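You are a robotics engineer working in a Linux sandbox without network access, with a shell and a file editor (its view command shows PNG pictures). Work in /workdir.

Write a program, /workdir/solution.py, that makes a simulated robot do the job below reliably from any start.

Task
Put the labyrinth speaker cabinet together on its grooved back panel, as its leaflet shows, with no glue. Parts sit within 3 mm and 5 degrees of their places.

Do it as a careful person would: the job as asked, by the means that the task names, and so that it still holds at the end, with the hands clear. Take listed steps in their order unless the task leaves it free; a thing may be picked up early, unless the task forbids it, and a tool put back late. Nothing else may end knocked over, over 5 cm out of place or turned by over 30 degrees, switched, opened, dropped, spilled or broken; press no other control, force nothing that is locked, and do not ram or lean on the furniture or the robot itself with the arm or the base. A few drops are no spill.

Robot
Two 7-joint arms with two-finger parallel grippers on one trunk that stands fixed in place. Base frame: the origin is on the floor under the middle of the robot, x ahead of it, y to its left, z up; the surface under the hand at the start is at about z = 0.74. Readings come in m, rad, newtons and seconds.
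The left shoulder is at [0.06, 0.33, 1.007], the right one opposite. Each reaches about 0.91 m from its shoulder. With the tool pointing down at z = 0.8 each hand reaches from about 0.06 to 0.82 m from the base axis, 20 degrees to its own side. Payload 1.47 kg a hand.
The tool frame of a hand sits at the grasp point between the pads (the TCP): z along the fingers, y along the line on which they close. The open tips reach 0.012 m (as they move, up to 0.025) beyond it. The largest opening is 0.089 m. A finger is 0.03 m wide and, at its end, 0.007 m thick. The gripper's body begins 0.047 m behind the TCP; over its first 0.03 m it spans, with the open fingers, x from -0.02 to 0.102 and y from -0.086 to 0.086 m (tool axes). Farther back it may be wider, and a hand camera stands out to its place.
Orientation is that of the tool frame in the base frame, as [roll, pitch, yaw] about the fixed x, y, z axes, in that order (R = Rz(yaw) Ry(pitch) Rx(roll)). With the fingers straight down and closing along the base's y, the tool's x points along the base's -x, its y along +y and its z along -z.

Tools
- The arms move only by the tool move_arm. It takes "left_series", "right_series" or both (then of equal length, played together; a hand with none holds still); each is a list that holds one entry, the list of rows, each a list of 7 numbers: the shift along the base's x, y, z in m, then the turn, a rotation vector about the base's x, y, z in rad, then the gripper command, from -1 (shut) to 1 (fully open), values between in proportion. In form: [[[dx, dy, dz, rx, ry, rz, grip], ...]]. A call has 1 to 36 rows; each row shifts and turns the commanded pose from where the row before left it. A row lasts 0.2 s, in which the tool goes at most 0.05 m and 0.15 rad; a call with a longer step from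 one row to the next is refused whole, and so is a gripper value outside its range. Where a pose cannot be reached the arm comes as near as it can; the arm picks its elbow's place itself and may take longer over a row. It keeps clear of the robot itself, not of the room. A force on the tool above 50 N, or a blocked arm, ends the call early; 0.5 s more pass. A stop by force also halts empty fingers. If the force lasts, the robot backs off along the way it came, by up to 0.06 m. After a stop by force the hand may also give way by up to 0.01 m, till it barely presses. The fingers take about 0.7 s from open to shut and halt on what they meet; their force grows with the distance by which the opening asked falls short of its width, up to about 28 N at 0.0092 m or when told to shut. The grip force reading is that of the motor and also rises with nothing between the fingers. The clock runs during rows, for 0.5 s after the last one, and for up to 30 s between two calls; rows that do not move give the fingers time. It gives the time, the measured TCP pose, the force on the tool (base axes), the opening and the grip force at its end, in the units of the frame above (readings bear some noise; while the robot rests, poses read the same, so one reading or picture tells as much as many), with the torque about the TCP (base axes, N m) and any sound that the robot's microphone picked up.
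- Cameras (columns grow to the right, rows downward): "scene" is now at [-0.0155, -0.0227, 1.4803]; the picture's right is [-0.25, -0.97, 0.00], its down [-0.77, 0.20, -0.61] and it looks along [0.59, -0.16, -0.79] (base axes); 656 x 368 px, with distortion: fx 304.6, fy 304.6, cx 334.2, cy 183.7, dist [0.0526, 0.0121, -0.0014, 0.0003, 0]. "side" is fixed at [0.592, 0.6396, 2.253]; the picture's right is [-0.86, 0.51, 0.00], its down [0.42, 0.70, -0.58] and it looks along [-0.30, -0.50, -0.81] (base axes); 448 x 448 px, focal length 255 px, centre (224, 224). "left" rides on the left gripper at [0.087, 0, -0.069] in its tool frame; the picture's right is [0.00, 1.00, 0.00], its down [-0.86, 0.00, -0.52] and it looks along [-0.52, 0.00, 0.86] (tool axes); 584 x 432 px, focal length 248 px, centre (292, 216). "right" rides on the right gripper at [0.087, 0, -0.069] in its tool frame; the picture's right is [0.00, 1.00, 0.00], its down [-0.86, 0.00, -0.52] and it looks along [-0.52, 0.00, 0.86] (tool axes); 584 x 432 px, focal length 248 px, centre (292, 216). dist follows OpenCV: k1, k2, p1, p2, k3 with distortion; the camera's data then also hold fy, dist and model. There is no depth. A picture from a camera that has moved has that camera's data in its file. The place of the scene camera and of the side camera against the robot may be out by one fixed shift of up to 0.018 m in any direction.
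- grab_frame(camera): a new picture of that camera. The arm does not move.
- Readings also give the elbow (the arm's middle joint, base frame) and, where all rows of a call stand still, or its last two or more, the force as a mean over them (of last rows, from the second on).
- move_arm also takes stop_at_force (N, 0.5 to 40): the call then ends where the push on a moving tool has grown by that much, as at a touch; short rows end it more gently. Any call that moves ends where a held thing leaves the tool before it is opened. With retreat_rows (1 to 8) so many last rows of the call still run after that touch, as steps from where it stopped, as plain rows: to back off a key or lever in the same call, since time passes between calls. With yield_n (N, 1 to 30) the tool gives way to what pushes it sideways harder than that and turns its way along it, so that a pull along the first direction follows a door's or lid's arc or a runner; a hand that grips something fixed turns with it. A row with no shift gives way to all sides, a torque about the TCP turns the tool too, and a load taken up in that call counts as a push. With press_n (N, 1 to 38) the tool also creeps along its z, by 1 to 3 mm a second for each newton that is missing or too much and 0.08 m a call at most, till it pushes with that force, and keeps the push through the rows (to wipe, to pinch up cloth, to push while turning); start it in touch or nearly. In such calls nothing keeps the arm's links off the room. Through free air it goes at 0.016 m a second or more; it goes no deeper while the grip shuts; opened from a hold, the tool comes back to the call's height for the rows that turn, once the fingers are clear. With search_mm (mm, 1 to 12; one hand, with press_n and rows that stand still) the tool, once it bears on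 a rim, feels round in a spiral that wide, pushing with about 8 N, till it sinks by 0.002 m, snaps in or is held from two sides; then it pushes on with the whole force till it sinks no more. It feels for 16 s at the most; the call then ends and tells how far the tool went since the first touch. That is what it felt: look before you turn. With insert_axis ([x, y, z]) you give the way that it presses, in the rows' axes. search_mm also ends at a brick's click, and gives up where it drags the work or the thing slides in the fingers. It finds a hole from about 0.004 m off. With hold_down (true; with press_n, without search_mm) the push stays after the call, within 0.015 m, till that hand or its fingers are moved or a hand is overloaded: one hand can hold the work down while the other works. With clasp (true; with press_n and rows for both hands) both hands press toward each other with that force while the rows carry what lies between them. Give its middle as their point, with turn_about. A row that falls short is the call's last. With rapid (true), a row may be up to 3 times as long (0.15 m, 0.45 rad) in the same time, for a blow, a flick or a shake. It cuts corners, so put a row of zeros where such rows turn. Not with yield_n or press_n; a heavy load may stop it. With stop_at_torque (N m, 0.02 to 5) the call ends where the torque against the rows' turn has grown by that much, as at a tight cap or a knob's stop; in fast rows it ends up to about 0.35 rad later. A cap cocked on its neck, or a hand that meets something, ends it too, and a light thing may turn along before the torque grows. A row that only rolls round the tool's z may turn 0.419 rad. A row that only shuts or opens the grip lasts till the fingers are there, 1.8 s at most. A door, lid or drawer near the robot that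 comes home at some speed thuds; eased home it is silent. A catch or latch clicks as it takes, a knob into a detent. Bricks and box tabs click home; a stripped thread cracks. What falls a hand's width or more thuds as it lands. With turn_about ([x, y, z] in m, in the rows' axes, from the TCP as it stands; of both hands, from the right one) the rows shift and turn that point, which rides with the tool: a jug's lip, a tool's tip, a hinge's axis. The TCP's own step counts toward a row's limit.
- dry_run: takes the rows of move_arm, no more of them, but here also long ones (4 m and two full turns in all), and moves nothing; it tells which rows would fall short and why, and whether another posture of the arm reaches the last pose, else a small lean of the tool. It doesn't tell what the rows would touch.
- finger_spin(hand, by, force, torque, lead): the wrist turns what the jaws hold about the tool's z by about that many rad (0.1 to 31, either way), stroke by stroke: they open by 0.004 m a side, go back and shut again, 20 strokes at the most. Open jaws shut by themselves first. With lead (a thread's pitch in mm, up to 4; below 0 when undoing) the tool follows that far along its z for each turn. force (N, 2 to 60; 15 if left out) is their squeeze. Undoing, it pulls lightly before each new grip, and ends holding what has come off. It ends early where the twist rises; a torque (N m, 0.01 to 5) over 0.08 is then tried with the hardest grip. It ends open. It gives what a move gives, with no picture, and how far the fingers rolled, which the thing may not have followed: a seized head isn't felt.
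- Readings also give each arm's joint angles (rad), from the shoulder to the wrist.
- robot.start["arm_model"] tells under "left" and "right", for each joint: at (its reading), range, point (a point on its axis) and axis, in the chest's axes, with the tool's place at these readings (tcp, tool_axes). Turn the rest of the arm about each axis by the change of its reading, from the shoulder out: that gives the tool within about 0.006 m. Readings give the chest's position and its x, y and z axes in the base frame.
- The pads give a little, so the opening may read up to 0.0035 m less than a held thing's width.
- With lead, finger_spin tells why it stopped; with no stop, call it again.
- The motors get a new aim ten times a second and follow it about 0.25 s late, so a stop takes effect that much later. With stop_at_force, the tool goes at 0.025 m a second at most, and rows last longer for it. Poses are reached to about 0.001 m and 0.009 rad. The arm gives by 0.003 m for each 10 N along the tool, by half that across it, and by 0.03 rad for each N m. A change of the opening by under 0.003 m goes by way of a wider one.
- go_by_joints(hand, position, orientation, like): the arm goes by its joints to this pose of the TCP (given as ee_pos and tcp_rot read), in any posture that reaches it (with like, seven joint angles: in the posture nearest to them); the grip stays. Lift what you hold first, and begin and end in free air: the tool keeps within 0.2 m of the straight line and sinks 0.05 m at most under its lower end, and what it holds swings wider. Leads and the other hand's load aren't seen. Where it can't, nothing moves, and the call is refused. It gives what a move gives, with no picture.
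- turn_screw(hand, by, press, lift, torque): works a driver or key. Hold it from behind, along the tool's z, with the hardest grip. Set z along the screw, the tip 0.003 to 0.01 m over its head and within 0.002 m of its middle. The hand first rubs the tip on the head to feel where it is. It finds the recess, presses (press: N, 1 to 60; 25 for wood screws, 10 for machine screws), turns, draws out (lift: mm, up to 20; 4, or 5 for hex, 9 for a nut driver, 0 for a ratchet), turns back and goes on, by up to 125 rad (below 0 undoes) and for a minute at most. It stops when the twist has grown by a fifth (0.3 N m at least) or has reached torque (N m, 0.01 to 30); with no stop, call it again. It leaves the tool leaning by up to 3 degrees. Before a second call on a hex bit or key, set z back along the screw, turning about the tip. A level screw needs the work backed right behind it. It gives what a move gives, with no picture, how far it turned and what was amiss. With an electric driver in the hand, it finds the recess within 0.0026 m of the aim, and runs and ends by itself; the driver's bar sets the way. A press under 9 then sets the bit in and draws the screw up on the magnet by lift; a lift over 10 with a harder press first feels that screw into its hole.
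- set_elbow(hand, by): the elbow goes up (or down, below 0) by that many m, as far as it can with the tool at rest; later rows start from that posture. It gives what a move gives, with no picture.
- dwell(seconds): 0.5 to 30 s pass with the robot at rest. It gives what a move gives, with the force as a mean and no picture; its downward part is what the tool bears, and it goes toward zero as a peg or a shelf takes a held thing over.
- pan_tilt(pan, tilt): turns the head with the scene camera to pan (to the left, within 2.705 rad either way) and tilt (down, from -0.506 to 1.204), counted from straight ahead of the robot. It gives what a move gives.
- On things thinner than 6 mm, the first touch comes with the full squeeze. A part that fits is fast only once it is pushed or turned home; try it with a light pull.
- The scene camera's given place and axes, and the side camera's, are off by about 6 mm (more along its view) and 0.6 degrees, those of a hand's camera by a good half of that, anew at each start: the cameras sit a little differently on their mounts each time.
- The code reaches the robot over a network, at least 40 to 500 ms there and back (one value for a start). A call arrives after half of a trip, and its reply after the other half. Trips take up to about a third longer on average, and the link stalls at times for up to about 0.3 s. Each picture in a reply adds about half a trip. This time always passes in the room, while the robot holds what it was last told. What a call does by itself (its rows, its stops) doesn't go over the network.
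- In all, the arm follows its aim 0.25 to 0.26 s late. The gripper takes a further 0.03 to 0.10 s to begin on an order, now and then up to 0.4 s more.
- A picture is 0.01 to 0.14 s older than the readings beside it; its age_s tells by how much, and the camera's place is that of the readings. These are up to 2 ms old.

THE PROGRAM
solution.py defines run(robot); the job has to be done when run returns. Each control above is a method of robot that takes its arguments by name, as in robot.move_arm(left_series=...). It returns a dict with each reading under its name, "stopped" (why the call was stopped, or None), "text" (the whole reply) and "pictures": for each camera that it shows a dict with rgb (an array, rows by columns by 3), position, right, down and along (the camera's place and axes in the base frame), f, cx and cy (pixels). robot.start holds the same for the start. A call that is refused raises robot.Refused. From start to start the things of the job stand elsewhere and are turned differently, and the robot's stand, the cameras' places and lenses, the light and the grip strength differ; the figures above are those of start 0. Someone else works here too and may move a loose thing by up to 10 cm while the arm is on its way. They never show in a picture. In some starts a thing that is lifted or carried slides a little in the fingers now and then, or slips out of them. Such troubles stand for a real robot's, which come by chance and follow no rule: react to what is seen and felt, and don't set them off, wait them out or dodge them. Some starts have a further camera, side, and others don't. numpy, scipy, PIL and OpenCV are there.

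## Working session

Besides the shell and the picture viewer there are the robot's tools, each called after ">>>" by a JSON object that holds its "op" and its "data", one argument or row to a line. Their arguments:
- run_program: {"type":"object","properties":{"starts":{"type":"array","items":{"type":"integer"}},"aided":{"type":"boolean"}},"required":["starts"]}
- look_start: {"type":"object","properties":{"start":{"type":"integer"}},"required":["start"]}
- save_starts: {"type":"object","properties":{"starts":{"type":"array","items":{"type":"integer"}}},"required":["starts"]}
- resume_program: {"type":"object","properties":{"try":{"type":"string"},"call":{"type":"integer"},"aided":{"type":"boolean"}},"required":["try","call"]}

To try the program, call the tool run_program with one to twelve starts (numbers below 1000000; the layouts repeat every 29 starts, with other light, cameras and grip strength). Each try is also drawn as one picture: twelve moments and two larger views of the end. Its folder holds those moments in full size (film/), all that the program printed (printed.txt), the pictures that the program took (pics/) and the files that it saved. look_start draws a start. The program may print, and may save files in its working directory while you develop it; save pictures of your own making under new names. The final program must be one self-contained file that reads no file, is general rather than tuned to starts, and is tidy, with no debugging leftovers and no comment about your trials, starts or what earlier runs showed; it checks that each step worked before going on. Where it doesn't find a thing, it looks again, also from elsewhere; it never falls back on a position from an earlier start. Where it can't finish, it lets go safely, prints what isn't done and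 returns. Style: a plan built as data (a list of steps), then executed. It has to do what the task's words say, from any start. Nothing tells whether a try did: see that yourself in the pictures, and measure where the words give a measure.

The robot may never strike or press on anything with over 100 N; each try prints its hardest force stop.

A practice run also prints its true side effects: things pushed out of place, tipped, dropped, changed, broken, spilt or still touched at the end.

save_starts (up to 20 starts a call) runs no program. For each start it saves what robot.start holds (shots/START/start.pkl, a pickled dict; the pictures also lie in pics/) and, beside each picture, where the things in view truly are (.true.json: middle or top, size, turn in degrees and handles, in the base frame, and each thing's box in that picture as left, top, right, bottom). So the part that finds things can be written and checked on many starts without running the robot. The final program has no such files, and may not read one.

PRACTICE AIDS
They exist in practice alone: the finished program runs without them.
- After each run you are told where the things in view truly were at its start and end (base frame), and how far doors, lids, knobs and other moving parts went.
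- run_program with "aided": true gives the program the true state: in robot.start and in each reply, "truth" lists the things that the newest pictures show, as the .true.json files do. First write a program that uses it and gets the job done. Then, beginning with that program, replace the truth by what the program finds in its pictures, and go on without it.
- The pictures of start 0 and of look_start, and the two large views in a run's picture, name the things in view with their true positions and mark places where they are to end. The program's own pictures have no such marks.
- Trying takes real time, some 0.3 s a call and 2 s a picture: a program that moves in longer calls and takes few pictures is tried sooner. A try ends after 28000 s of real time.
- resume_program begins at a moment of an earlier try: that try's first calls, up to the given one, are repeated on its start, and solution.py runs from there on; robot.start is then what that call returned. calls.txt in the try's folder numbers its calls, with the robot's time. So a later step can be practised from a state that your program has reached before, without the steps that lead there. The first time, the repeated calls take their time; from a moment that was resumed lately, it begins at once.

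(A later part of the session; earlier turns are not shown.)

```bash
cd /workdir; cat src/c_vision.py src/d_search.py
```

```text
# ---------------------------------------------------------------- cameras and edge fitting

CAMERA_MOUNT = pose((0.0867, 0, -0.0693), axes=spin((0, -31.12 * DEG, 0)) @ spin(UP * np.pi / 2))
# A finger from its tip back: half its width, its thickness, and from where to where behind the tip (mm).
FINGER = ((15, 7, 0, 10), (15, 12.5, 10, 40), (14, 19, 40, 51), (10, 24, 51, 57), (10, 49, 57, 90))


def finger_reach(opening):
    """How far the fingertips stand beyond the tool point."""
    return 0.0242 - (opening / 2 - 0.005) ** 2 / 0.125


def gripper_boxes(opening):
    """The gripper as (pose, half size) boxes in the tool frame."""
    half, tip = opening / 2 / MM, finger_reach(opening) / MM
    spans = [((-23, 23), (-52, 52), (-75, -47)), ((-48, 33), (-52, 52), (-170, -75)),
             ((60, 102), (-18, 18), (-100, -72))]
    for side in (1, -1):
        for width, thickness, front, back in FINGER:
            spans.append(((-width, width), (side * half, side * (half + thickness)), (tip - back, tip - front)))
    return [(pose(np.mean(s, axis=1) * MM), np.ptp(s, axis=1) * MM / 2) for s in spans]


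def first_hit(eye, rays, T, half):
    """The multiple of each ray at which it enters a box, or infinity."""
    start = apply(inverse(T), eye)
    step = rays @ T[:3, :3]
    step[np.abs(step) < 1e-9] = 1e-9
    a, b = (-half - start) / step, (half - start) / step
    enter, leave = np.minimum(a, b).max(-1), np.maximum(a, b).min(-1)
    return np.where((enter < leave) & (leave > 0), enter, np.inf)


class View:
    """A picture of a hand's camera, with the state of both hands when it was taken."""

    def __init__(self, arm, picture, arms):
        self.arm = arm
        self.image = np.asarray(picture['rgb'], np.float32)
        self.shade = np.log(cv2.GaussianBlur(self.image, (0, 0), 0.7) + 6)
        self.warmth = self.shade[..., 0] - self.shade[..., 2]
        self.focal = picture['f']
        self.centre = np.array([picture['cx'], picture['cy']]) - 0.5
        self.tools = {a.name: a.T.copy() for a in arms}
        given = np.stack([picture['right'], picture['down'], picture['along']], 1)
        self.tools[arm.name][:3, :3] = spin(turn_of(given)) @ CAMERA_MOUNT[:3, :3].T
        self.hands = [(self.tools[a.name] @ T, half + 1.5 * MM)
                      for a in arms for T, half in gripper_boxes(a.opening)
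                      if a is not arm or T[0, 3] < 0.05]

    @property
    def camera(self):
        return self.tools[self.arm.name] @ self.arm.mount

    def project(self, points):
        q = apply(inverse(self.camera), points)
        return q[..., :2] / np.maximum(q[..., 2:], 1e-3) * self.focal + self.centre

    def in_frame(self, pixels, margin=4):
        return ((pixels[..., 0] > margin) & (pixels[..., 0] < self.image.shape[1] - 1 - margin)
                & (pixels[..., 1] > margin) & (pixels[..., 1] < self.image.shape[0] - 55))

    def sample(self, pixels, image=None):
        pixels = pixels.astype(np.float32)
        return cv2.remap(self.image if image is None else image, pixels[..., 0], pixels[..., 1],
                         cv2.INTER_CUBIC, borderMode=cv2.BORDER_REPLICATE)

    def hides(self, points, body, others):
        """Tells for each point of the body whether a hand or another body lies before it."""
        eye = self.camera[:3, 3]
        boxes = self.hands + [(b.where(self.tools), b.shape.half + 0.5 * MM) for b in others if b is not body]
        nearest = np.min([first_hit(eye, points - eye, T, half) for T, half in boxes], axis=0)
        return nearest < 1 - 1.5 * MM / np.linalg.norm(points - eye, axis=1)

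    def visible_edges(self, body, others):
        """The body's edge samples that show: body points, pixels, normals and brightness flags."""
        T = body.where(self.tools)
        eye = self.camera[:3, 3]
        rows = body.shape.edges(apply(inverse(T), eye))
        points, first, second = apply(T, rows[:, :3]), rows[:, 6:9] @ T[:3, :3].T, rows[:, 9:12] @ T[:3, :3].T
        pixels = self.project(points)
        along = unit(self.project(points + rows[:, 3:6] @ T[:3, :3].T * 1e-4) - pixels)
        normals = np.stack([along[:, 1], -along[:, 0]], 1)
        sight = eye - points
        scale = self.focal / (sight ** 2).sum(1)
        widths = [(face * sight).sum(1) * scale * rows[:, column]
                  for face, column in ((first, 12), (second, 13))]
        sliver = ((widths[0] > 0.6) & (widths[0] < 2.5)) | ((widths[1] > 0.6) & (widths[1] < 2.5))
        keep = (np.maximum(*widths) > 2.5) & ~sliver & self.in_frame(pixels)
        keep &= (widths[0] > 0) | (rows[:, 14] == 0)
        keep[keep] = ~self.hides(points[keep], body, others)
        return rows[keep, :3], pixels[keep], normals[keep], rows[keep, 14] > 0

    def hole_darkness(self, wall, T, others):
        """Above zero as far as a long wall's holes show where the pose T has them, below as far as they do not."""
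        total = 0.0
        for x in (-85, 85):
            points = apply(T, grid((x, x - 8, x + 8), [0], [30]) * MM)
            pixels, facing = self.project(points), unit(self.camera[:3, 3] - points[0]) @ T[:3, 2]
            if facing > 0.2 and self.in_frame(pixels).all() and not self.hides(points, wall, others).any():
                hole, *beside = self.sample(pixels[None], self.shade)[0].mean(1)
                total += facing * (min(min(beside) - hole, 0.5) - 0.15)
        return total

    def edge_profiles(self, pixels, normals, bright, reach):
        """Edge strength across each edge sample, at the returned offsets in pixels."""
        step = 0.25 if reach < 3 else 0.5
        offsets = np.arange(-reach - 2, reach + 2.01, step)
        line = pixels[:, None] + normals[:, None] * offsets[None, :, None]
        along = np.stack([-normals[:, 1], normals[:, 0]], 1)[:, None]
        colours = sum(self.sample(line + along * k) for k in (-1, 0, 1)) / 3
        slope = gaussian_filter1d(colours, 0.65 / step, axis=1, order=1) / step
        strength = np.sqrt((slope ** 2).mean(2))
        strength[bright[:, None] & (slope[..., :2].mean(2) < 0)] = 0
        level = colours.mean(2).mean(1, keepdims=True)
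        return offsets, strength / (1.5 + 0.02 * level)

    def find_edges(self, pixels, normals, bright, reach):
        """For each edge sample, the offset of the best edge within reach, and whether there is one."""
        offsets, strength = self.edge_profiles(pixels, normals, bright, reach)
        left, middle, right = strength[:, :-2], strength[:, 1:-1], strength[:, 2:]
        peak = (middle >= left) & (middle > right) & (middle > 1) & (np.abs(offsets[1:-1]) <= reach)
        merit = peak * np.sqrt(middle) * np.exp(-0.5 * (offsets[1:-1] / reach) ** 2)
        pick = np.arange(len(merit)), merit.argmax(1)
        a, b, c = left[pick], middle[pick], right[pick]
        fine = 0.5 * (a - c) / np.minimum(a - 2 * b + c, -1e-6) * (offsets[1] - offsets[0])
        return offsets[1:-1][pick[1]] + fine, merit[pick] > 0


@dataclass
class Fit:
    """Of count edge samples, the share that lies on an edge, and the same weighed by how well."""
    count: int
    support: float = 0.0
    merit: float = 0.0


def fit(body, views, others, play=ON_TABLE, reaches=(6, 4, 3, 2, 1.5, 1.5), calibrate=()):
    """Moves the body with all that it carries till its edges lie on those in the pictures. Its
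    play is given in its carrier's axes. The cameras of the arms in calibrate are adjusted too."""
    start = body.T.copy()
    pieces = [body] + [other for other in others if other.carrier is body]
    size = 6 + 6 * len(calibrate)
    prior = np.diag(np.concatenate([play] + [MOUNT_PLAY] * len(calibrate)) ** -2.0)
    axes = np.kron(np.eye(2), start[:3, :3])
    prior[:6, :6] = axes.T @ prior[:6, :6] @ axes
    for reach in reaches:
        slopes, misses, total = [], [], 0
        for view, piece in [(v, p) for v in views for p in pieces]:
            points, pixels, normals, bright = view.visible_edges(piece, others)
            total += len(points)
            if not len(points):
                continue
            offsets, found = view.find_edges(pixels, normals, bright, reach)
            points, normals = points[found] if piece is body else apply(piece.T, points[found]), normals[found]
            relative = inverse(view.camera) @ body.where(view.tools)
            q = apply(relative, points)
            pull = np.c_[normals, -(normals * q[:, :2]).sum(1) / q[:, 2]] * view.focal / q[:, 2:]
            local = pull @ relative[:3, :3]
            slope = np.zeros((len(points), size))
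            slope[:, :6] = np.c_[local, np.cross(points, local)]
            if view.arm in calibrate:
                first = 6 + 6 * calibrate.index(view.arm)
                slope[:, first:first + 6] = -np.c_[pull, np.cross(q, pull)]
            slopes.append(slope)
            misses.append(offsets[found])
        if sum(map(len, misses)) < 6:
            return Fit(total)
        slope, miss = np.vstack(slopes), np.concatenate(misses)
        moved = [inverse(start) @ body.T] + [inverse(CAMERA_MOUNT) @ arm.mount for arm in calibrate]
        moved = np.concatenate([np.r_[T[:3, 3], turn_of(T)] for T in moved])
        step = np.zeros(size)
        for scale in np.geomspace(reach / 2, max(reach / 6, 0.3), 6):
            weight = 1 / (1 + ((miss - slope @ step) / scale) ** 2)
            normal = slope.T @ (slope * weight[:, None]) + prior
            step = np.linalg.solve(normal, slope.T @ (miss * weight) - prior @ moved)
        body.T = body.T @ twist(step[:6])
        for i, arm in enumerate(calibrate):
            arm.mount = arm.mount @ twist(step[6 + 6 * i:12 + 6 * i])
    miss = np.abs(miss - slope @ step)
    return Fit(total, np.sum(miss < 0.8) / total, np.sum(np.exp(-2 * miss ** 2)) / total)


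# ---------------------------------------------------------------- searching for things

DIRECTIONS = 12
LEVEL, ANY_WAY = (1, 1, 0, 0, 0, 1), (1, 1, 1, 1, 1, 1)
BENCH = np.array([[0.24, -0.60], [0.96, 0.52]])


class Sight:
    """What a view shows that the known bodies do not account for."""

    def __init__(self, view, known):
        self.view, self.camera = view, view.camera
        height, width = view.warmth.shape
        pixels = grid(np.arange(height), np.arange(width))[:, ::-1].reshape(height, width, 2)
        self.rays = np.dstack([(pixels - view.centre) / view.focal, np.ones((height, width))]) @ self.camera[:3, :3].T
        self.hidden = ~view.in_frame(pixels) | np.isfinite(self.render(view.hands))
        self.depth = self.render([(b.where(view.tools), b.shape.half + 1.5 * MM) for b in known])
        self.covered = np.isfinite(self.depth)
        self.depth[self.hidden] = 0
        warmth = view.warmth - view.arm.cast
        self.glare = view.image[..., 0] > 246
        self.tint = WOOD * ((warmth > 0.18) | self.glare) + BLUE * (warmth < -0.3)
        self.glow = view.shade.mean(2) + 1.5 * np.clip(warmth, 0, 0.3).astype(np.float32)
        self.distance = self.edge_distances(known)

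    def render(self, boxes):
        depth = np.full(self.rays.shape[:2], np.inf)
        for T, half in boxes:
            corners = self.view.project(apply(T, grid(*[(-1, 1)] * 3) * half))
            (x0, y0), (x1, y1) = np.clip([corners.min(0), corners.max(0) + 2], 0, depth.shape[::-1]).astype(int)
            window = np.s_[y0:y1, x0:x1]
            depth[window] = np.minimum(depth[window], first_hit(self.camera[:3, 3], self.rays[window], T, half))
        return depth

    def edge_distances(self, known):
        """For each direction, every pixel's distance to the nearest unexplained edge of that direction."""
        layers = np.dstack([self.view.shade.mean(2), 1.5 * self.view.warmth])
        slopes = [cv2.Sobel(layers, cv2.CV_32F, *order) * 500 for order in ((1, 0), (0, 1))]
        stronger = np.argmax(slopes[0] ** 2 + slopes[1] ** 2, axis=2)[..., None]
        dx, dy = [np.take_along_axis(s, stronger, 2)[..., 0] for s in slopes]
        edges = cv2.Canny(dx.astype(np.int16), dy.astype(np.int16), 100, 200, L2gradient=True) > 0
        explained = np.zeros(edges.shape, np.uint8)
        for body in known:
            _, pixels, normals, _ = self.view.visible_edges(body, known)
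            along = normals[:, ::-1] * (2.5, -2.5)
            cv2.polylines(explained, np.round(np.stack([pixels - along, pixels + along], 1)).astype(np.int32), False, 1, 3)
        edges &= (explained == 0) & ~self.hidden
        angle = np.arctan2(dx, -dy)
        off = [np.abs(wrap(angle - np.pi * k / DIRECTIONS, np.pi)) > 16 * DEG for k in range(DIRECTIONS)]
        return np.array([cv2.distanceTransform((o | ~edges).astype(np.uint8), cv2.DIST_L2, 3) for o in off])

    def locate(self, points):
        """Pixel indices of points in the camera's frame, and whether the points would show."""
        pixels = points[..., :2] / np.maximum(points[..., 2:], 1e-3) * self.view.focal + self.view.centre
        column, row = np.moveaxis(np.clip(pixels + 0.5, 0, np.array(self.depth.shape[::-1]) - 1).astype(int), -1, 0)
        return row, column, (points[..., 2] > 0.02) & (points[..., 2] < self.depth[row, column] + 4 * MM)

    def colour_votes(self, shape, poses):
        """For each pose, the shares of the body that show its colour anew, its colour at all, and another one."""
        relative = inverse(self.camera) @ poses
        row, column, shows = self.locate(shape.core @ relative[:, :3, :3].swapaxes(1, 2) + relative[:, None, :3, 3])
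        right = self.tint[row, column] == shape.tint
        return np.array([shows & right & ~self.covered[row, column], shows & right, shows & ~right]).mean(2)

    def edge_votes(self, shape, poses, blur):
        """For each pose, by how much the edges that are found outweigh those that are missing."""
        rows = shape.rows[np.linspace(0, len(shape.rows) - 1, 120).astype(int)]
        relative = inverse(self.camera) @ poses
        turn, shift = relative[:, :3, :3].swapaxes(1, 2), relative[:, None, :3, 3]
        points, tangents = rows[:, :3] @ turn + shift, rows[:, 3:6] @ turn
        facing = np.minimum(((rows[:, 6:9] @ turn) * points).sum(2), ((rows[:, 9:12] @ turn) * points).sum(2)) < 0
        row, column, shows = self.locate(points)
        heading = tangents[..., :2] * points[..., 2:] - points[..., :2] * tangents[..., 2:]
        direction = np.round(np.arctan2(heading[..., 1], heading[..., 0]) / np.pi * DIRECTIONS).astype(int)
        miss = self.distance[direction % DIRECTIONS, row, column] / (0.7 + blur * self.view.focal / np.abs(points[..., 2]))
        return ((np.exp(-0.5 * miss ** 2) - 0.3) * (shows & facing)).mean(1)

    def ridge_votes(self, poses):
        """For each pose of a dowel, how well it stands out from what lies beside it and beyond its ends."""
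        relative = inverse(self.camera) @ poses
        middle, along = relative[:, None, :3, 3], relative[:, None, :3, 2]
        probes = grid((-18.5, -12, -6, 0, 6, 12, 18.5), (0, -4.5, 4.5)) * MM
        points = middle + probes[:, :1] * along + probes[:, 1:] * unit(np.cross(middle, along))
        glow = self.view.sample(points[..., :2] / points[..., 2:] * self.view.focal + self.view.centre, self.glow)
        glow, shows = glow.reshape(-1, 7, 3), self.locate(points[:, 3:18:3])[2]
        sides = np.tanh((glow[:, 1:6, 0] - glow[:, 1:6, 1:].max(2)) / 0.5) * shows
        ends = np.tanh((glow[:, (1, 5), 0] - glow[:, (0, 6), 0]) / 0.5) * shows[:, ::4]
        return np.sqrt(np.maximum(sides.mean(1), 0) * np.maximum(ends.mean(1), 0)) + 0.2 * sides.mean(1)


def rate(shape, poses, sights, blur):
    if shape is DOWEL:
        return sum(sight.ridge_votes(poses) for sight in sights)
    total = np.zeros(len(poses))
    for sight in sights:
        new, _, wrong = sight.colour_votes(shape, poses)
        total += sight.edge_votes(shape, poses, blur) + 0.2 * new - 0.5 * wrong
    return total


def in_batches(function, poses):
    return np.concatenate([function(poses[i:i + 4000]) for i in range(0, len(poses), 4000)] or [[]])


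def scatter(shape, axes, height, sights, step, area=BENCH):
    """The poses on a grid, turned every way about the vertical, at which the colours fit the shape."""
    places = grid(np.arange(*area[:, 0], step), np.arange(*area[:, 1], step), [height])
    radius = np.linalg.norm(shape.half[:2])
    seen, refuted = np.zeros((2, len(places)), bool)
    for sight in sights:
        row, column, shows = sight.locate(apply(inverse(sight.camera), places))
        right = cv2.dilate((sight.tint == shape.tint).astype(np.uint8), np.ones((9, 9)))[row, column] > 0
        seen |= shows & right
        refuted |= shows & ~right
    places = places[seen & ~refuted]
    yaws = np.linspace(0, 2 * np.pi, 2 * int(np.pi * radius / step + 6), endpoint=False)
    poses = np.tile(np.eye(4), (len(places), len(yaws), 1, 1))
    poses[..., :3, :3] = spin(np.outer(yaws, UP)) @ axes
    poses[..., :3, 3] = places[:, None]
    return coloured(shape, poses.reshape(-1, 4, 4), sights)


def coloured(shape, poses, sights):
    def fits(batch):
        _, right, wrong = sum(sight.colour_votes(shape, batch) for sight in sights)
        return (right > 0.3) & (wrong < 0.3 * right)

    return poses[in_batches(fits, poses) > 0]


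class Terrain:
    """The heights of the table and of what is known to stand on it."""
    cell = 2.5 * MM

    def __init__(self, bodies):
        self.size = (np.ptp(BENCH, axis=0) / self.cell).astype(int)
        eye = np.r_[BENCH.mean(0), 1e3]
        rays = grid(*map(np.arange, self.size), [0]) * self.cell + np.r_[BENCH[0], TABLE] - eye
        hits = np.min([np.ones(len(rays))] + [first_hit(eye, rays, b.where(), b.shape.half)
                                              for b in bodies if not b.in_hand()], axis=0)
        self.heights = (eye[2] + hits * rays[:, 2]).reshape(self.size)

    def height_at(self, places):
        index = np.clip((places - BENCH[0]) / self.cell + 0.5, 0, self.size - 1).astype(int)
        return self.heights[index[..., 0], index[..., 1]]

    def bedded(self, shape, T):
        """The nearest pose in which the shape lies flat on the table or on something else."""
        lowered = self.lowered(shape, shape.laid_flat(T), T[None, :2, 3])[0]
        heights = np.r_[TABLE, self.height_at(T[:2, 3])] + shape.depth_below(lowered)
        lowered[2, 3] = min(*heights, lowered[2, 3], key=lambda z: abs(z - T[2, 3]))
        return lowered

    def lowered(self, shape, axes, places):
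        """The poses at which a shape that is turned so comes to touch, when lowered at the places."""
        points = shape.skin @ axes.T
        points = points[(np.abs(shape.skin) > shape.half - 1e-6) @ np.ones(3) > 1 - (len(points) < 400)]
        poses = np.tile(pose(axes=axes), (len(places), 1, 1))
        poses[:, :3, 3] = np.c_[places, (self.height_at(places[:, None] + points[:, :2]) - points[:, 2]).max(1)]
        return poses


def strew(shape, terrain, sights, places, step, leaning):
    """The poses in which a fallen part might lie, flat on a face or leaning, and where its colour shows."""
    if leaning:
        attitudes = Rotation.random(500, 0).as_matrix()
    else:
        yaws = np.linspace(0, np.pi, int(np.pi * shape.half.max() / step + 6), endpoint=False)
        faces = AXES[1:2] if shape is DOWEL else AXES
        attitudes = [spin(UP * yaw) @ spin(-face * np.pi / 2) for yaw in yaws for face in faces]
    found = []
    for axes in attitudes:
        poses = terrain.lowered(shape, axes, places)
        low = poses[:, 2, 3] - terrain.height_at(places) < 0.075
        propped = poses[:, 2, 3] > TABLE + shape.depth_below(axes) + 3 * MM
        found.append(coloured(shape, poses[low & (propped | (not leaning))], sights))
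    return np.concatenate(found)


def distinct(shape, poses, scores, count, apart):
    """The best poses that lie apart from each other."""
    order, chosen = np.argsort(-scores)[:5000], []
    corners = shape.corners @ poses[order, :3, :3].swapaxes(1, 2) + poses[order, None, :3, 3]
    while len(order) and len(chosen) < count:
        chosen.append(order[0])
        away = np.linalg.norm(corners - corners[0], axis=2).max(1) > apart
        order, corners = order[away], corners[away]
    return poses[chosen], scores[chosen]


def climb(shape, poses, sights, step, freedom=LEVEL, count=40):
    """Improves the best poses by ever smaller random changes, and returns them with their scores."""
    random = np.random.default_rng(0)
    scores = in_batches(lambda batch: rate(shape, batch, sights, step * 0.7), poses)
    poses, scores = distinct(shape, poses, scores, count, 2 * step)
    for size in np.geomspace(step * 0.6, 0.7 * MM, 7) if len(poses) else ():
        change = random.normal(size=(len(poses), 30, 6)) * size * freedom
        change[:, 0] = 0
        trials = np.repeat(poses[:, None], 30, axis=1)
        trials[..., :3, :3] = spin(change[..., 3:].reshape(-1, 3) / shape.half.max()).reshape(-1, 30, 3, 3) @ trials[..., :3, :3]
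        trials[..., :3, 3] += change[..., :3]
        rated = rate(shape, trials.reshape(-1, 4, 4), sights, max(size, MM)).reshape(-1, 30)
        poses, scores = trials[np.arange(len(poses)), rated.argmax(1)], rated.max(1)
    return distinct(shape, poses, scores, count, 4 * MM)
```

```bash
cd /workdir; cat src/e_arm.py src/f_plan.py
```

```text
# ---------------------------------------------------------------- arms

WIDEST = 0.089


class Arm:
    """One arm. T is the measured pose of its tool and aim the pose that it was last sent to."""

    def __init__(self, robot, name, report):
        self.robot, self.name, self.report = robot, name, report
        self.side = 1 if name == 'left' else -1
        self.shoulder = np.array([0.06, 0.33 * self.side, 1.007])
        self.parking = pose((0.5, 0.6 * self.side, 1.03), axes=tool_axes(150 * DEG * self.side))
        self.mount = CAMERA_MOUNT.copy()
        self.cast = 0.0
        self.read(robot.start)
        self.aim = self.T.copy()
        self.grip = WIDEST
        self.load = self.grasp = None

    def read(self, reply):
        def get(key):
            return np.array(reply[f'{self.name}_{key}'], float)

        self.T = pose(get('ee_pos'), axes=Rotation.from_euler('xyz', get('tcp_rot')).as_matrix())
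        self.force = get('mean force' if f'{self.name}_mean force' in reply else 'contact_force')
        self.torque = get('torque')
        self.opening = float(get('gripper_width'))
        self.joints = get('joint angles')

    def where(self, tools=None):
        return self.T if tools is None else tools[self.name]

    def wrist_offset(self, T):
        return T[..., :3, 3] - 0.247 * T[..., :3, 2] - self.shoulder

    def bearing(self, T):
        offset = self.wrist_offset(T)
        return np.arctan2(offset[..., 1], offset[..., 0])

    def wrist_angle(self, T):
        """Roughly the last joint's angle at this pose."""
        return wrap(self.side * (heading_of(T) - self.bearing(T)) - np.pi + 0.1)

    def spare_reach(self, T):
        """How far the arm is from being stretched at this pose."""
        offset = self.wrist_offset(T)
        along = (offset * T[..., :3, 2]).sum(-1)
        across = np.sqrt(np.maximum((offset ** 2).sum(-1) - along ** 2, 0))
        return 0.649 - np.hypot(along, across - 0.076)

    def strain(self, T):
        """How awkward these tool poses are for the arm; infinite where it cannot take them."""
        spare, wrist = self.spare_reach(T), np.abs(self.wrist_angle(T))
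        lean = np.arccos(np.clip(-T[..., 2, 2], -1, 1))
        cost = 40 * np.maximum(0.06 - spare, 0) + 3 * np.maximum(wrist - 2.1, 0) + 2 * lean ** 2
        near = np.hypot(*np.moveaxis(self.wrist_offset(T), -1, 0)[:2]) < 0.2
        return np.where((spare < 0.006) | (wrist > 2.65) | (lean > 66 * DEG) | near, np.inf, cost)

    def within_reach(self, T, spare=0.005):
        inward = -unit(self.wrist_offset(T) * (1, 1, 0))
        for _ in range(150):
            if self.spare_reach(T) >= spare:
                break
            T = shifted(T, inward * 2 * MM)
        return T

    def rows(self, poses):
        grip = float(np.clip(2 * self.grip / WIDEST - 1, -1, 1))
        rows = [[float(v) for v in np.concatenate(gap(a, b))] + [grip] for a, b in zip([self.aim] + poses, poses)]
        return {f'{self.name}_series': [rows]}

    def can_follow(self, poses):
        poses = poses[::-1][::len(poses) // 36 + 1][::-1]
        return 'fall short' not in self.robot.dry_run(**self.rows(poses))['text']

    def send(self, poses, still=2, **options):
        """Leads the tool through the poses, a row each. Returns why it stopped, or None."""
        path = [self.aim]
        for T in poses:
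            shift, turn = gap(path[-1], T)
            count = int(max(np.linalg.norm(shift) / 0.049, np.linalg.norm(turn) / 0.149)) + 1
            path += [pose(T[:3, 3] - shift * s, axes=spin(-turn * s) @ T[:3, :3]) for s in np.arange(count)[::-1] / count]
        path = path[1:] + path[-1:] * still
        for first in range(0, len(path), 36):
            batch = path[first:first + 36]
            stop = self.take(self.robot.move_arm(**self.rows(batch), **options), batch[-1], 'press_n' in options)
            if stop:
                return stop
        return None

    def take(self, reply, goal, pressed=False):
        """Takes in the reply to a move. Returns why the tool stopped short of its goal, or None."""
        self.report(reply)
        shift, turn = gap(self.T, goal)
        astray = not pressed and (np.linalg.norm(shift) > 8 * MM or np.linalg.norm(turn) > 0.05)
        stop = reply['stopped'] or ('fell short' if astray else None)
        there = np.linalg.norm(shift) < 1.5 * MM and np.linalg.norm(turn) < 0.015
        self.aim = goal if there and not stop and not pressed else self.T.copy()
        if self.load and ('left the tool' in str(stop) or self.opening < max(self.grasp.width - 5 * MM, 1.5 * MM)):
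            raise Astray('has left the fingers', self.let_go())
        return stop

    def let_go(self):
        part, self.load = self.load, None
        part.pass_to(None)
        return part

    def line(self, start, goal, speed=0.04, laps=0):
        heading, lean = heading_of(start), lean_of(start)
        turn, bend = wrap(heading_of(goal) - heading) + 2 * np.pi * laps, lean_of(goal) - lean
        shift = goal[:3, 3] - start[:3, 3]
        steps = max(np.linalg.norm(shift) / speed, (abs(turn) + np.linalg.norm(bend)) / min(0.14, 6 * speed))
        count = int(np.ceil(steps - 1e-3))
        return [pose(start[:3, 3] + shift * s, axes=tool_axes(heading + turn * s, lean + bend * s))
                for s in np.arange(1, count + 1) / max(count, 1)]

    def swing(self, start, goal):
        """The path to a pose, turning the way round that the wrist allows."""
        now = self.joints[6] + wrap(self.wrist_angle(start) - self.joints[6])
        turn = wrap(heading_of(goal) - heading_of(start)) - self.bearing(goal) + self.bearing(start)
        laps = np.round((self.wrist_angle(goal) - now - self.side * turn) / (2 * np.pi))
        return self.line(start, goal, laps=self.side * laps)

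    def move(self, goal, speed=0.02, **options):
        return self.send(self.line(self.aim, goal, speed), **options)

    def feel(self, goal, force):
        """Goes slowly towards a pose, and tells whether something stopped it on the way."""
        return self.move(goal, 0.004, still=1, stop_at_force=force) is not None

    def settle(self, goal, tolerance=0.6 * MM, lever=0.05, tries=4):
        """Goes to a pose and corrects it by the readings. Tells whether something stopped the tool."""
        if self.move(goal, 0.008, still=1, stop_at_force=6):
            return True
        for _ in range(tries):
            shift, turn = gap(self.T, goal)
            if max(np.linalg.norm(shift), lever * np.linalg.norm(turn)) < tolerance:
                break
            self.aim = pose(goal[:3, 3] - 0.8 * shift, axes=spin(-0.8 * turn) @ goal[:3, :3])
            self.send([goal], still=1)
        return False

    def at_ease(self):
        """Whether the elbow is up and a little out, so that all joints have room."""
        return -0.5 < self.joints[2] < 1.0

    def fly(self, goal):
        """Goes by the joints, through free air, into an easy posture at the pose or else on the way there."""
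        ahead = pose((0.55, 0.25 * self.side, 1.0), axes=DOWNWARD)
        ahead[:3, :3] = tool_axes(heading_of(goal) + self.bearing(ahead) - self.bearing(goal))
        for T in (goal, ahead, self.parking):
            posture = [-self.side * self.bearing(T) - 0.3, 0.6, 0.4, 1.7, -0.2, 1.2, self.wrist_angle(T)]
            try:
                return self.take(self.robot.go_by_joints(
                    hand=self.name, position=T[:3, 3].tolist(), like=[float(angle) for angle in posture],
                    orientation=Rotation.from_matrix(T[:3, :3]).as_euler('xyz').tolist()), T)
            except self.robot.Refused:
                continue
        return None

    def set_grip(self, opening):
        self.grip = opening
        return self.send([], still=3)


# ---------------------------------------------------------------- choosing grasps

@dataclass(frozen=True, eq=False)
class Grasp:
    """The tool's pose T on a part. Only a fitting grasp serves to put the part in its place, and only
    a square one to take it over. A part that is gripped askew may stay wider by the slack."""
    T: np.ndarray
    width: float
    opening: float
    cost: float
    fitting: bool
    square: bool
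    slack: float = 0.0

    def hand(self, opening):
        """Points on the hand while it closes from this opening."""
        points, shut = gripper_points(opening), gripper_points(self.width)
        return np.vstack([points, shut[shut[:, 2] > points[:, 2].max()]])


def pinches(shape, closing, approach, anchors, depth, pitches, spare, cost=0.0, fitting=False, width=None):
    """Grasps whose fingers enter at the anchors (mm) and reach so deep, pitched about the pads."""
    width = width or 2 * shape.half[closing]
    found = []
    for anchor in np.array(anchors) * MM:
        pads = anchor + np.array(approach) * depth * MM / 2
        for pitch, flip in grid(pitches, (1, -1)):
            z, y = spin(AXES[closing] * pitch * DEG) @ approach, AXES[closing] * flip
            T = pose(pads + z * (depth * MM / 2 - finger_reach(width)), axes=np.stack([np.cross(y, z), y, z], 1))
            body = gripper_points(width)[gripper_points(width)[:, 2] < -0.04]
            if box_distance(apply(T, body), np.eye(4), shape.half).min() > 5 * MM:
                off_centre = np.linalg.norm(np.cross(anchor, approach))
                found.append(Grasp(T, width, width + spare * MM, cost + abs(pitch) / 60 + 15 * off_centre,
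                                   fitting, pitch == 0))
    return found


@lru_cache(None)
def gripper_points(opening):
    """Points on the gripper and the wrist, in the tool frame."""
    clouds = []
    for T, half in gripper_boxes(opening) + [(pose((0, 0, -0.24)), np.array([0.055, 0.055, 0.07]))]:
        spacing = 8 * MM if T[2, 3] > -0.03 else 16 * MM if T[2, 3] > -0.1 else 32 * MM
        clouds.append(apply(T, box_skin(half, spacing)))
    return np.vstack(clouds)


def board_grasps(shape):
    x, y, z = shape.half / MM
    along = [s for s in (0, 12, -12, 26, -26, 45, -45) if abs(s) < x - 12]
    grasps = pinches(shape, 1, -UP, [(s, 0, z) for s in along], 25, (0, 15, -15, 30, -30), 18, fitting=True)
    grasps += pinches(shape, 1, -AXES[0], [(x, 0, 0)], 25, (0, 30, -30), 18, cost=1.5)
    flat = [(s, y, 0) for s in (0, 28, -28)]
    for depth, pitches, cost in ((2 * y - 1.5, (0,), 1), (2 * y - 4, (0,), 2), (2 * y - 6.5, (20, -20), 3)):
        grasps += pinches(shape, 2, -AXES[1], flat, depth, pitches, 16, cost)
    if shape is LONG_WALL:
        grasps += pinches(shape, 1, UP, [(s, 0, -z) for s in along[::2]], 25, (0, 30, -30), 18, cost=1)
    return grasps


def damper_grasps():
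    pitches = (0, 15, -15, 30, -30, 45, -45, 60, -60)
    return (pinches(DAMPER, 1, -UP, [(0, 0, 23)], 30, pitches, 16, fitting=True)
            + pinches(DAMPER, 1, -AXES[0], [(19.5, 0, 0)], 28, pitches[:7], 16)
            + pinches(DAMPER, 0, -UP, [(0, 0, 23)], 30, pitches, 18))


def dowel_grasps():
    grasps = pinches(DOWEL, 1, -UP, [(0, 0, 15)], 12, (0, 12, -12, 24, -24), 16, fitting=True)
    grasps += pinches(DOWEL, 1, -AXES[0], [(3, 0, 19)], 5, (0,), 12)
    grasps += pinches(DOWEL, 2, -AXES[0], [(3, 0, 0), (3, 7, 0), (3, 13.5, 0)], 5, (0,), 8, cost=3)
    across = pinches(DOWEL, 1, -AXES[0], [(3, 0, 0), (3, 0, 10)], 5, (0,), 8, cost=3)
    for grasp, skew in [(grasp, skew * DEG) for grasp in across[:2] for skew in (15, -15, 30, -30, 50, -50, 70, -70)]:
        length, width = np.abs(spin(UP * skew)[:2, :2]) @ (0.03, 0.006)
        T, slack = grasp.T @ pose(yaw=skew) @ pose((0.0165 - length / 2, 0, 0)), width - grasp.width
        grasps.append(replace(grasp, T=T, opening=grasp.opening + slack, cost=5 + abs(skew), square=False, slack=slack))
    return grasps + across


def baffle_grasps():
    return [grasp for depth, cost in ((22, 0), (15, 0.5), (10.5, 1))
            for grasp in pinches(BAFFLE, 0, -UP, [(109.35, 0, 6)], depth, (0,), 13, cost, True, 21.3 * MM)]


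def turns(*vectors):
    return [pose(axes=spin(np.array(v) * DEG)) for v in vectors]


@dataclass
class Handling:
    """How a kind of part may be held, the turns that leave it alike, and how it may be set down.
    Only the first so many of those turns serve to put it in its place."""
    grasps: list
    symmetries: list
    stances: list
    fitting_turns: int = 8


FLIPS = turns((0, 0, 0), (0, 0, 180), (180, 0, 0), (0, 180, 0))
HANDLING = {
    DIVIDER: Handling(board_grasps(DIVIDER), FLIPS, FLIPS[:1]),
    SHORT_WALL: Handling(board_grasps(SHORT_WALL), FLIPS, FLIPS[:1]),
    LONG_WALL: Handling(board_grasps(LONG_WALL), FLIPS[:2], FLIPS[:1]),
    DAMPER: Handling(damper_grasps(), [a @ b for a in FLIPS for b in turns((0, 0, 0), (90, 0, 0))],
                     turns((0, 0, 0), (0, 90, 0))),
    DOWEL: Handling(dowel_grasps(), [a @ b for a in turns(*[(0, 0, k) for k in range(0, 180, 30)]) for b in FLIPS],
                    turns((0, 90, 0)), 4),
    BAFFLE: Handling(baffle_grasps(), FLIPS[:1], turns((0, 0, 0), (0, 0, 180))),
}


class Clutter:
    """A map of how deep each point of the table lies within things that are not part of the kit."""
    origin, cell, size = np.array([0.3, -0.7]), 0.005, (170, 260)

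    def __init__(self, sights):
        cells = grid(*map(np.arange, self.size), [0]) * self.cell + np.r_[self.origin, TABLE]
        free, seen = np.zeros((2, len(cells)), bool)
        for sight in sights:
            row, column, shows = sight.locate(apply(inverse(sight.camera), cells))
            warmth = cv2.GaussianBlur(sight.view.warmth, (0, 0), 1)[row, column] - sight.view.arm.cast
            usable = ~sight.hidden[row, column]
            free |= usable & (warmth < 0.06) & ~sight.glare[row, column]
            seen |= usable & shows & ~sight.covered[row, column]
        taken = (~free & (seen | (cells[:, 0] > 0.85))).reshape(self.size).astype(np.uint8)
        taken = cv2.morphologyEx(cv2.morphologyEx(taken, cv2.MORPH_OPEN, np.ones((5, 5))), cv2.MORPH_CLOSE, np.ones((7, 7)))
        self.depth = (cv2.distanceTransform(taken, cv2.DIST_L2, 3) - cv2.distanceTransform(1 - taken, cv2.DIST_L2, 3)) * self.cell

    def depth_at(self, points):
        index = np.clip((points[..., :2] - self.origin) / self.cell + 0.5, 0, np.array(self.size) - 1).astype(int)
        return self.depth[index[..., 0], index[..., 1]]

    def cost(self, points):
        """Reaching over clutter costs a little, and much where it is low enough to touch what leans back."""
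        depth, height = self.depth_at(points), points[..., 2] - TABLE
        over = np.where(height < 0.26, depth + 0.01, 0).max(-1)
        return 25 * np.maximum(over, 0) + 400 * np.maximum((depth + 0.003 - 0.5 * height).max(-1), 0)


def clearance(points, bodies):
    """For each cloud of points, its distance from the table and the bodies, up to 3 cm."""
    nearest = np.minimum(points[..., 2].min(-1) - TABLE, 0.03)
    for body in bodies:
        T, half = body.where(), body.shape.half
        near = (np.abs(points - T[:3, 3]) < np.abs(T[:3, :3]) @ half + 0.03).all(-1)
        distance = np.full(near.shape, np.inf)
        distance[near] = box_distance(points[near], T, half)
        nearest = np.minimum(nearest, distance.min(-1))
    return nearest


SET_DOWN_COST, HANDOVER_COST = 7.0, 12.0


class Planner:
    """Finds the cheapest way for the hands to get a part to one of its entries. An entry is a list
    of poses of the part that one hand must be able to pass through, with a fitting grasp if so asked."""

    def __init__(self, bench, part, entries, fitting=True):
        self.bench, self.part = bench, part
        self.handling = HANDLING[part.shape]
        self.symmetries = np.array(self.handling.symmetries)
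        self.obstacles = [body for body in bench.bodies if part not in (body, body.carrier)]
        self.grasps = list(self.handling.grasps)
        if isinstance(part.carrier, Arm):
            self.grasps.append(replace(part.carrier.grasp, T=inverse(part.T), square=False))
        self.own = np.array([grasp.cost for grasp in self.grasps])
        self.direct = {arm: self.entry_costs(arm, entries, fitting) for arm in bench.arms}
        self.value = {arm: self.direct[arm].min((1, 2)) for arm in bench.arms}
        self.stands = self.meetings = None

    def costs(self, arm, poses, spare=None, fitting=False):
        """The costs of holding the part at the poses, by grasp, pose and symmetry."""
        table = []
        for grasp in self.grasps:
            tools = np.array(poses)[:, None] @ self.symmetries @ grasp.T
            cost = arm.strain(tools)
            if fitting:
                cost[:, self.handling.fitting_turns * grasp.fitting:] = np.inf
            usable = np.isfinite(cost)
            if usable.any():
                points = apply(tools[usable], grasp.hand(grasp.opening if spare is None else grasp.width + spare))
                room = clearance(points, self.obstacles)
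                cost[usable] += (np.where(room < 0.7 * MM, np.inf, 2 * np.maximum(1 - room / (7 * MM), 0) ** 2)
                                 + self.bench.clutter.cost(points))
            table.append(cost)
        return np.array(table)

    def entry_costs(self, arm, entries, fitting):
        return np.stack([self.costs(arm, entry, 8 * MM, fitting).mean(1) for entry in entries], 1)

    def pick_costs(self):
        """The costs of picking the part up, by hand, grasp and symmetry."""
        tools = self.part.where() @ self.symmetries @ np.array([grasp.T for grasp in self.grasps])[:, None]
        return np.array([self.costs(arm, [self.part.where()])[:, 0] + self.bench.bad_luck(arm, tools)
                         for arm in self.bench.arms]) + self.own[:, None]

    def in_the_way(self):
        """The fewest other parts that have to go, from the top down, before the part can be picked up."""
        everything = self.obstacles
        near = [b for b in everything if b.shape in HANDLING and self.part.distance_from(b) < 0.06]
        for count in range(4):
            options = []
            for group in combinations(near, count):
                self.obstacles = [body for body in everything if body not in group]
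                options.append((self.pick_costs().min() + sum(8 * b.shape.half[0] for b in group), group))
            cost, group = min(options, key=lambda option: option[0], default=(np.inf, ()))
            if np.isfinite(cost):
                return sorted(group, key=lambda b: -b.where()[2, 3])
        raise Astray('lies where the fingers cannot get at it', self.part)

    def find_meetings(self, place):
        """For each hand and grasp, the ways to offer the part: (cost, other grasp, symmetry, pose)."""
        meetings = {arm: [[] for _ in self.grasps] for arm in self.bench.arms}
        for i, given in enumerate(self.grasps):
            boxes = gripper_boxes(given.opening)
            for j, taken in enumerate(self.grasps):
                tools = self.symmetries @ taken.T
                chosen = np.flatnonzero(taken.square & (np.abs(tools[:, :3, 2] @ given.T[:3, 2] + 0.1) < 0.45))
                points = apply(inverse(given.T) @ tools[chosen], gripper_points(taken.opening))
                rooms = np.min([box_distance(points, T, half).min(-1) for T, half in boxes], axis=0)
                for k, room in zip(chosen[rooms > 3 * MM], rooms[rooms > 3 * MM]):
                    for giver, taker in (self.bench.arms, self.bench.arms[::-1]):
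                        poses = offers(given.T, tools[k], giver, place)
                        cost = giver.strain(poses @ given.T) + taker.strain(poses @ tools[k]) + max(2 - room / 0.006, 0)
                        meetings[giver][i].append((cost.min(), j, k, poses[cost.argmin()]))
        return meetings

    def allow_regrasps(self, handovers):
        """Lowers the value of each grasp by what setting the part down or handing it over can gain."""
        arms = self.bench.arms
        if self.stands is None:
            self.stands = self.bench.free_stands(self.part)
            self.standing = {arm: self.costs(arm, self.stands) for arm in arms}
        if handovers and self.meetings is None:
            self.meetings = self.find_meetings(np.r_[self.stands[0][:2, 3], 0.92])
        for _ in range(3):
            self.onward = SET_DOWN_COST + np.min([(self.standing[arm].min(2) + (self.own + self.value[arm])[:, None])
                                                  [:len(self.handling.grasps)].min(0) for arm in arms], axis=0)
            for arm in arms:
                self.value[arm] = np.minimum(self.value[arm], (self.standing[arm].min(2) + self.onward).min(1))
                for i in range(len(self.grasps)) if self.meetings else ():
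                    self.value[arm][i] = min(self.value[arm][i], self.best_meeting(arm, i)[0])

    def best_meeting(self, arm, i):
        value = self.value[self.bench.other(arm)]
        options = [(cost + HANDOVER_COST + self.own[j] + value[j], j, k, T) for cost, j, k, T in self.meetings[arm][i]]
        return min(options, key=lambda option: option[0], default=(np.inf,))

    def widen_until(self, total):
        for limit, handovers in ((SET_DOWN_COST + 3, False), (SET_DOWN_COST + HANDOVER_COST + 3, True)):
            if total() > limit:
                self.allow_regrasps(handovers)
        if not np.isfinite(total()):
            raise Blocked('cannot be held in any useful way', self.part)

    def choose_pick(self):
        """The hand, the grasp and the symmetry with which to pick the part up."""
        arms, costs = self.bench.arms, self.pick_costs()
        if not np.isfinite(costs.min()):
            raise Blocked('is hemmed in', self.part)

        def totals():
            return costs + np.array([self.value[arm] for arm in arms])[..., None]

        self.widen_until(lambda: totals().min())
        a, i, k = np.unravel_index(totals().argmin(), costs.shape)
        return arms[a], self.grasps[i], self.symmetries[k]

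    def choose_move(self):
        """What the hand that holds the part does next, as the name of a move and its arguments."""
        arm = self.part.carrier
        direct = self.direct[arm][-1]
        self.widen_until(lambda: self.value[arm][-1] - 4)
        if direct.min() <= self.value[arm][-1]:
            entry, k = np.unravel_index(direct.argmin(), direct.shape)
            return 'enter', self.symmetries[k], entry
        costs = self.standing[arm][-1] + self.onward[:, None]
        if self.meetings is None or costs.min() <= self.best_meeting(arm, -1)[0]:
            stand, k = np.unravel_index(costs.argmin(), costs.shape)
            return 'set down', self.symmetries[k], self.stands[stand]
        _, j, k, T = self.best_meeting(arm, -1)
        return 'hand over', self.symmetries[k], (self.grasps[j], T @ self.symmetries[k])


def offers(given, taken, giver, place):
    """Poses of a part at which two hands with these grasps lean alike, each from its own side."""
    down, across = unit(given[:3, 2] + taken[:3, 2]), unit(given[:3, 2] - taken[:3, 2])
    own = np.stack([across, down, np.cross(across, down)], 1)
    poses = []
    for yaw in (0, 0.5, -0.5):
        pointing = spin(UP * yaw) @ (0, -giver.side, 0)
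        axes = np.stack([pointing, -UP, np.cross(pointing, -UP)], 1) @ own.T
        poses.append(pose(place - axes @ (given[:3, 3] + taken[:3, 3]) / 2, axes=axes))
    return np.array(poses)
```

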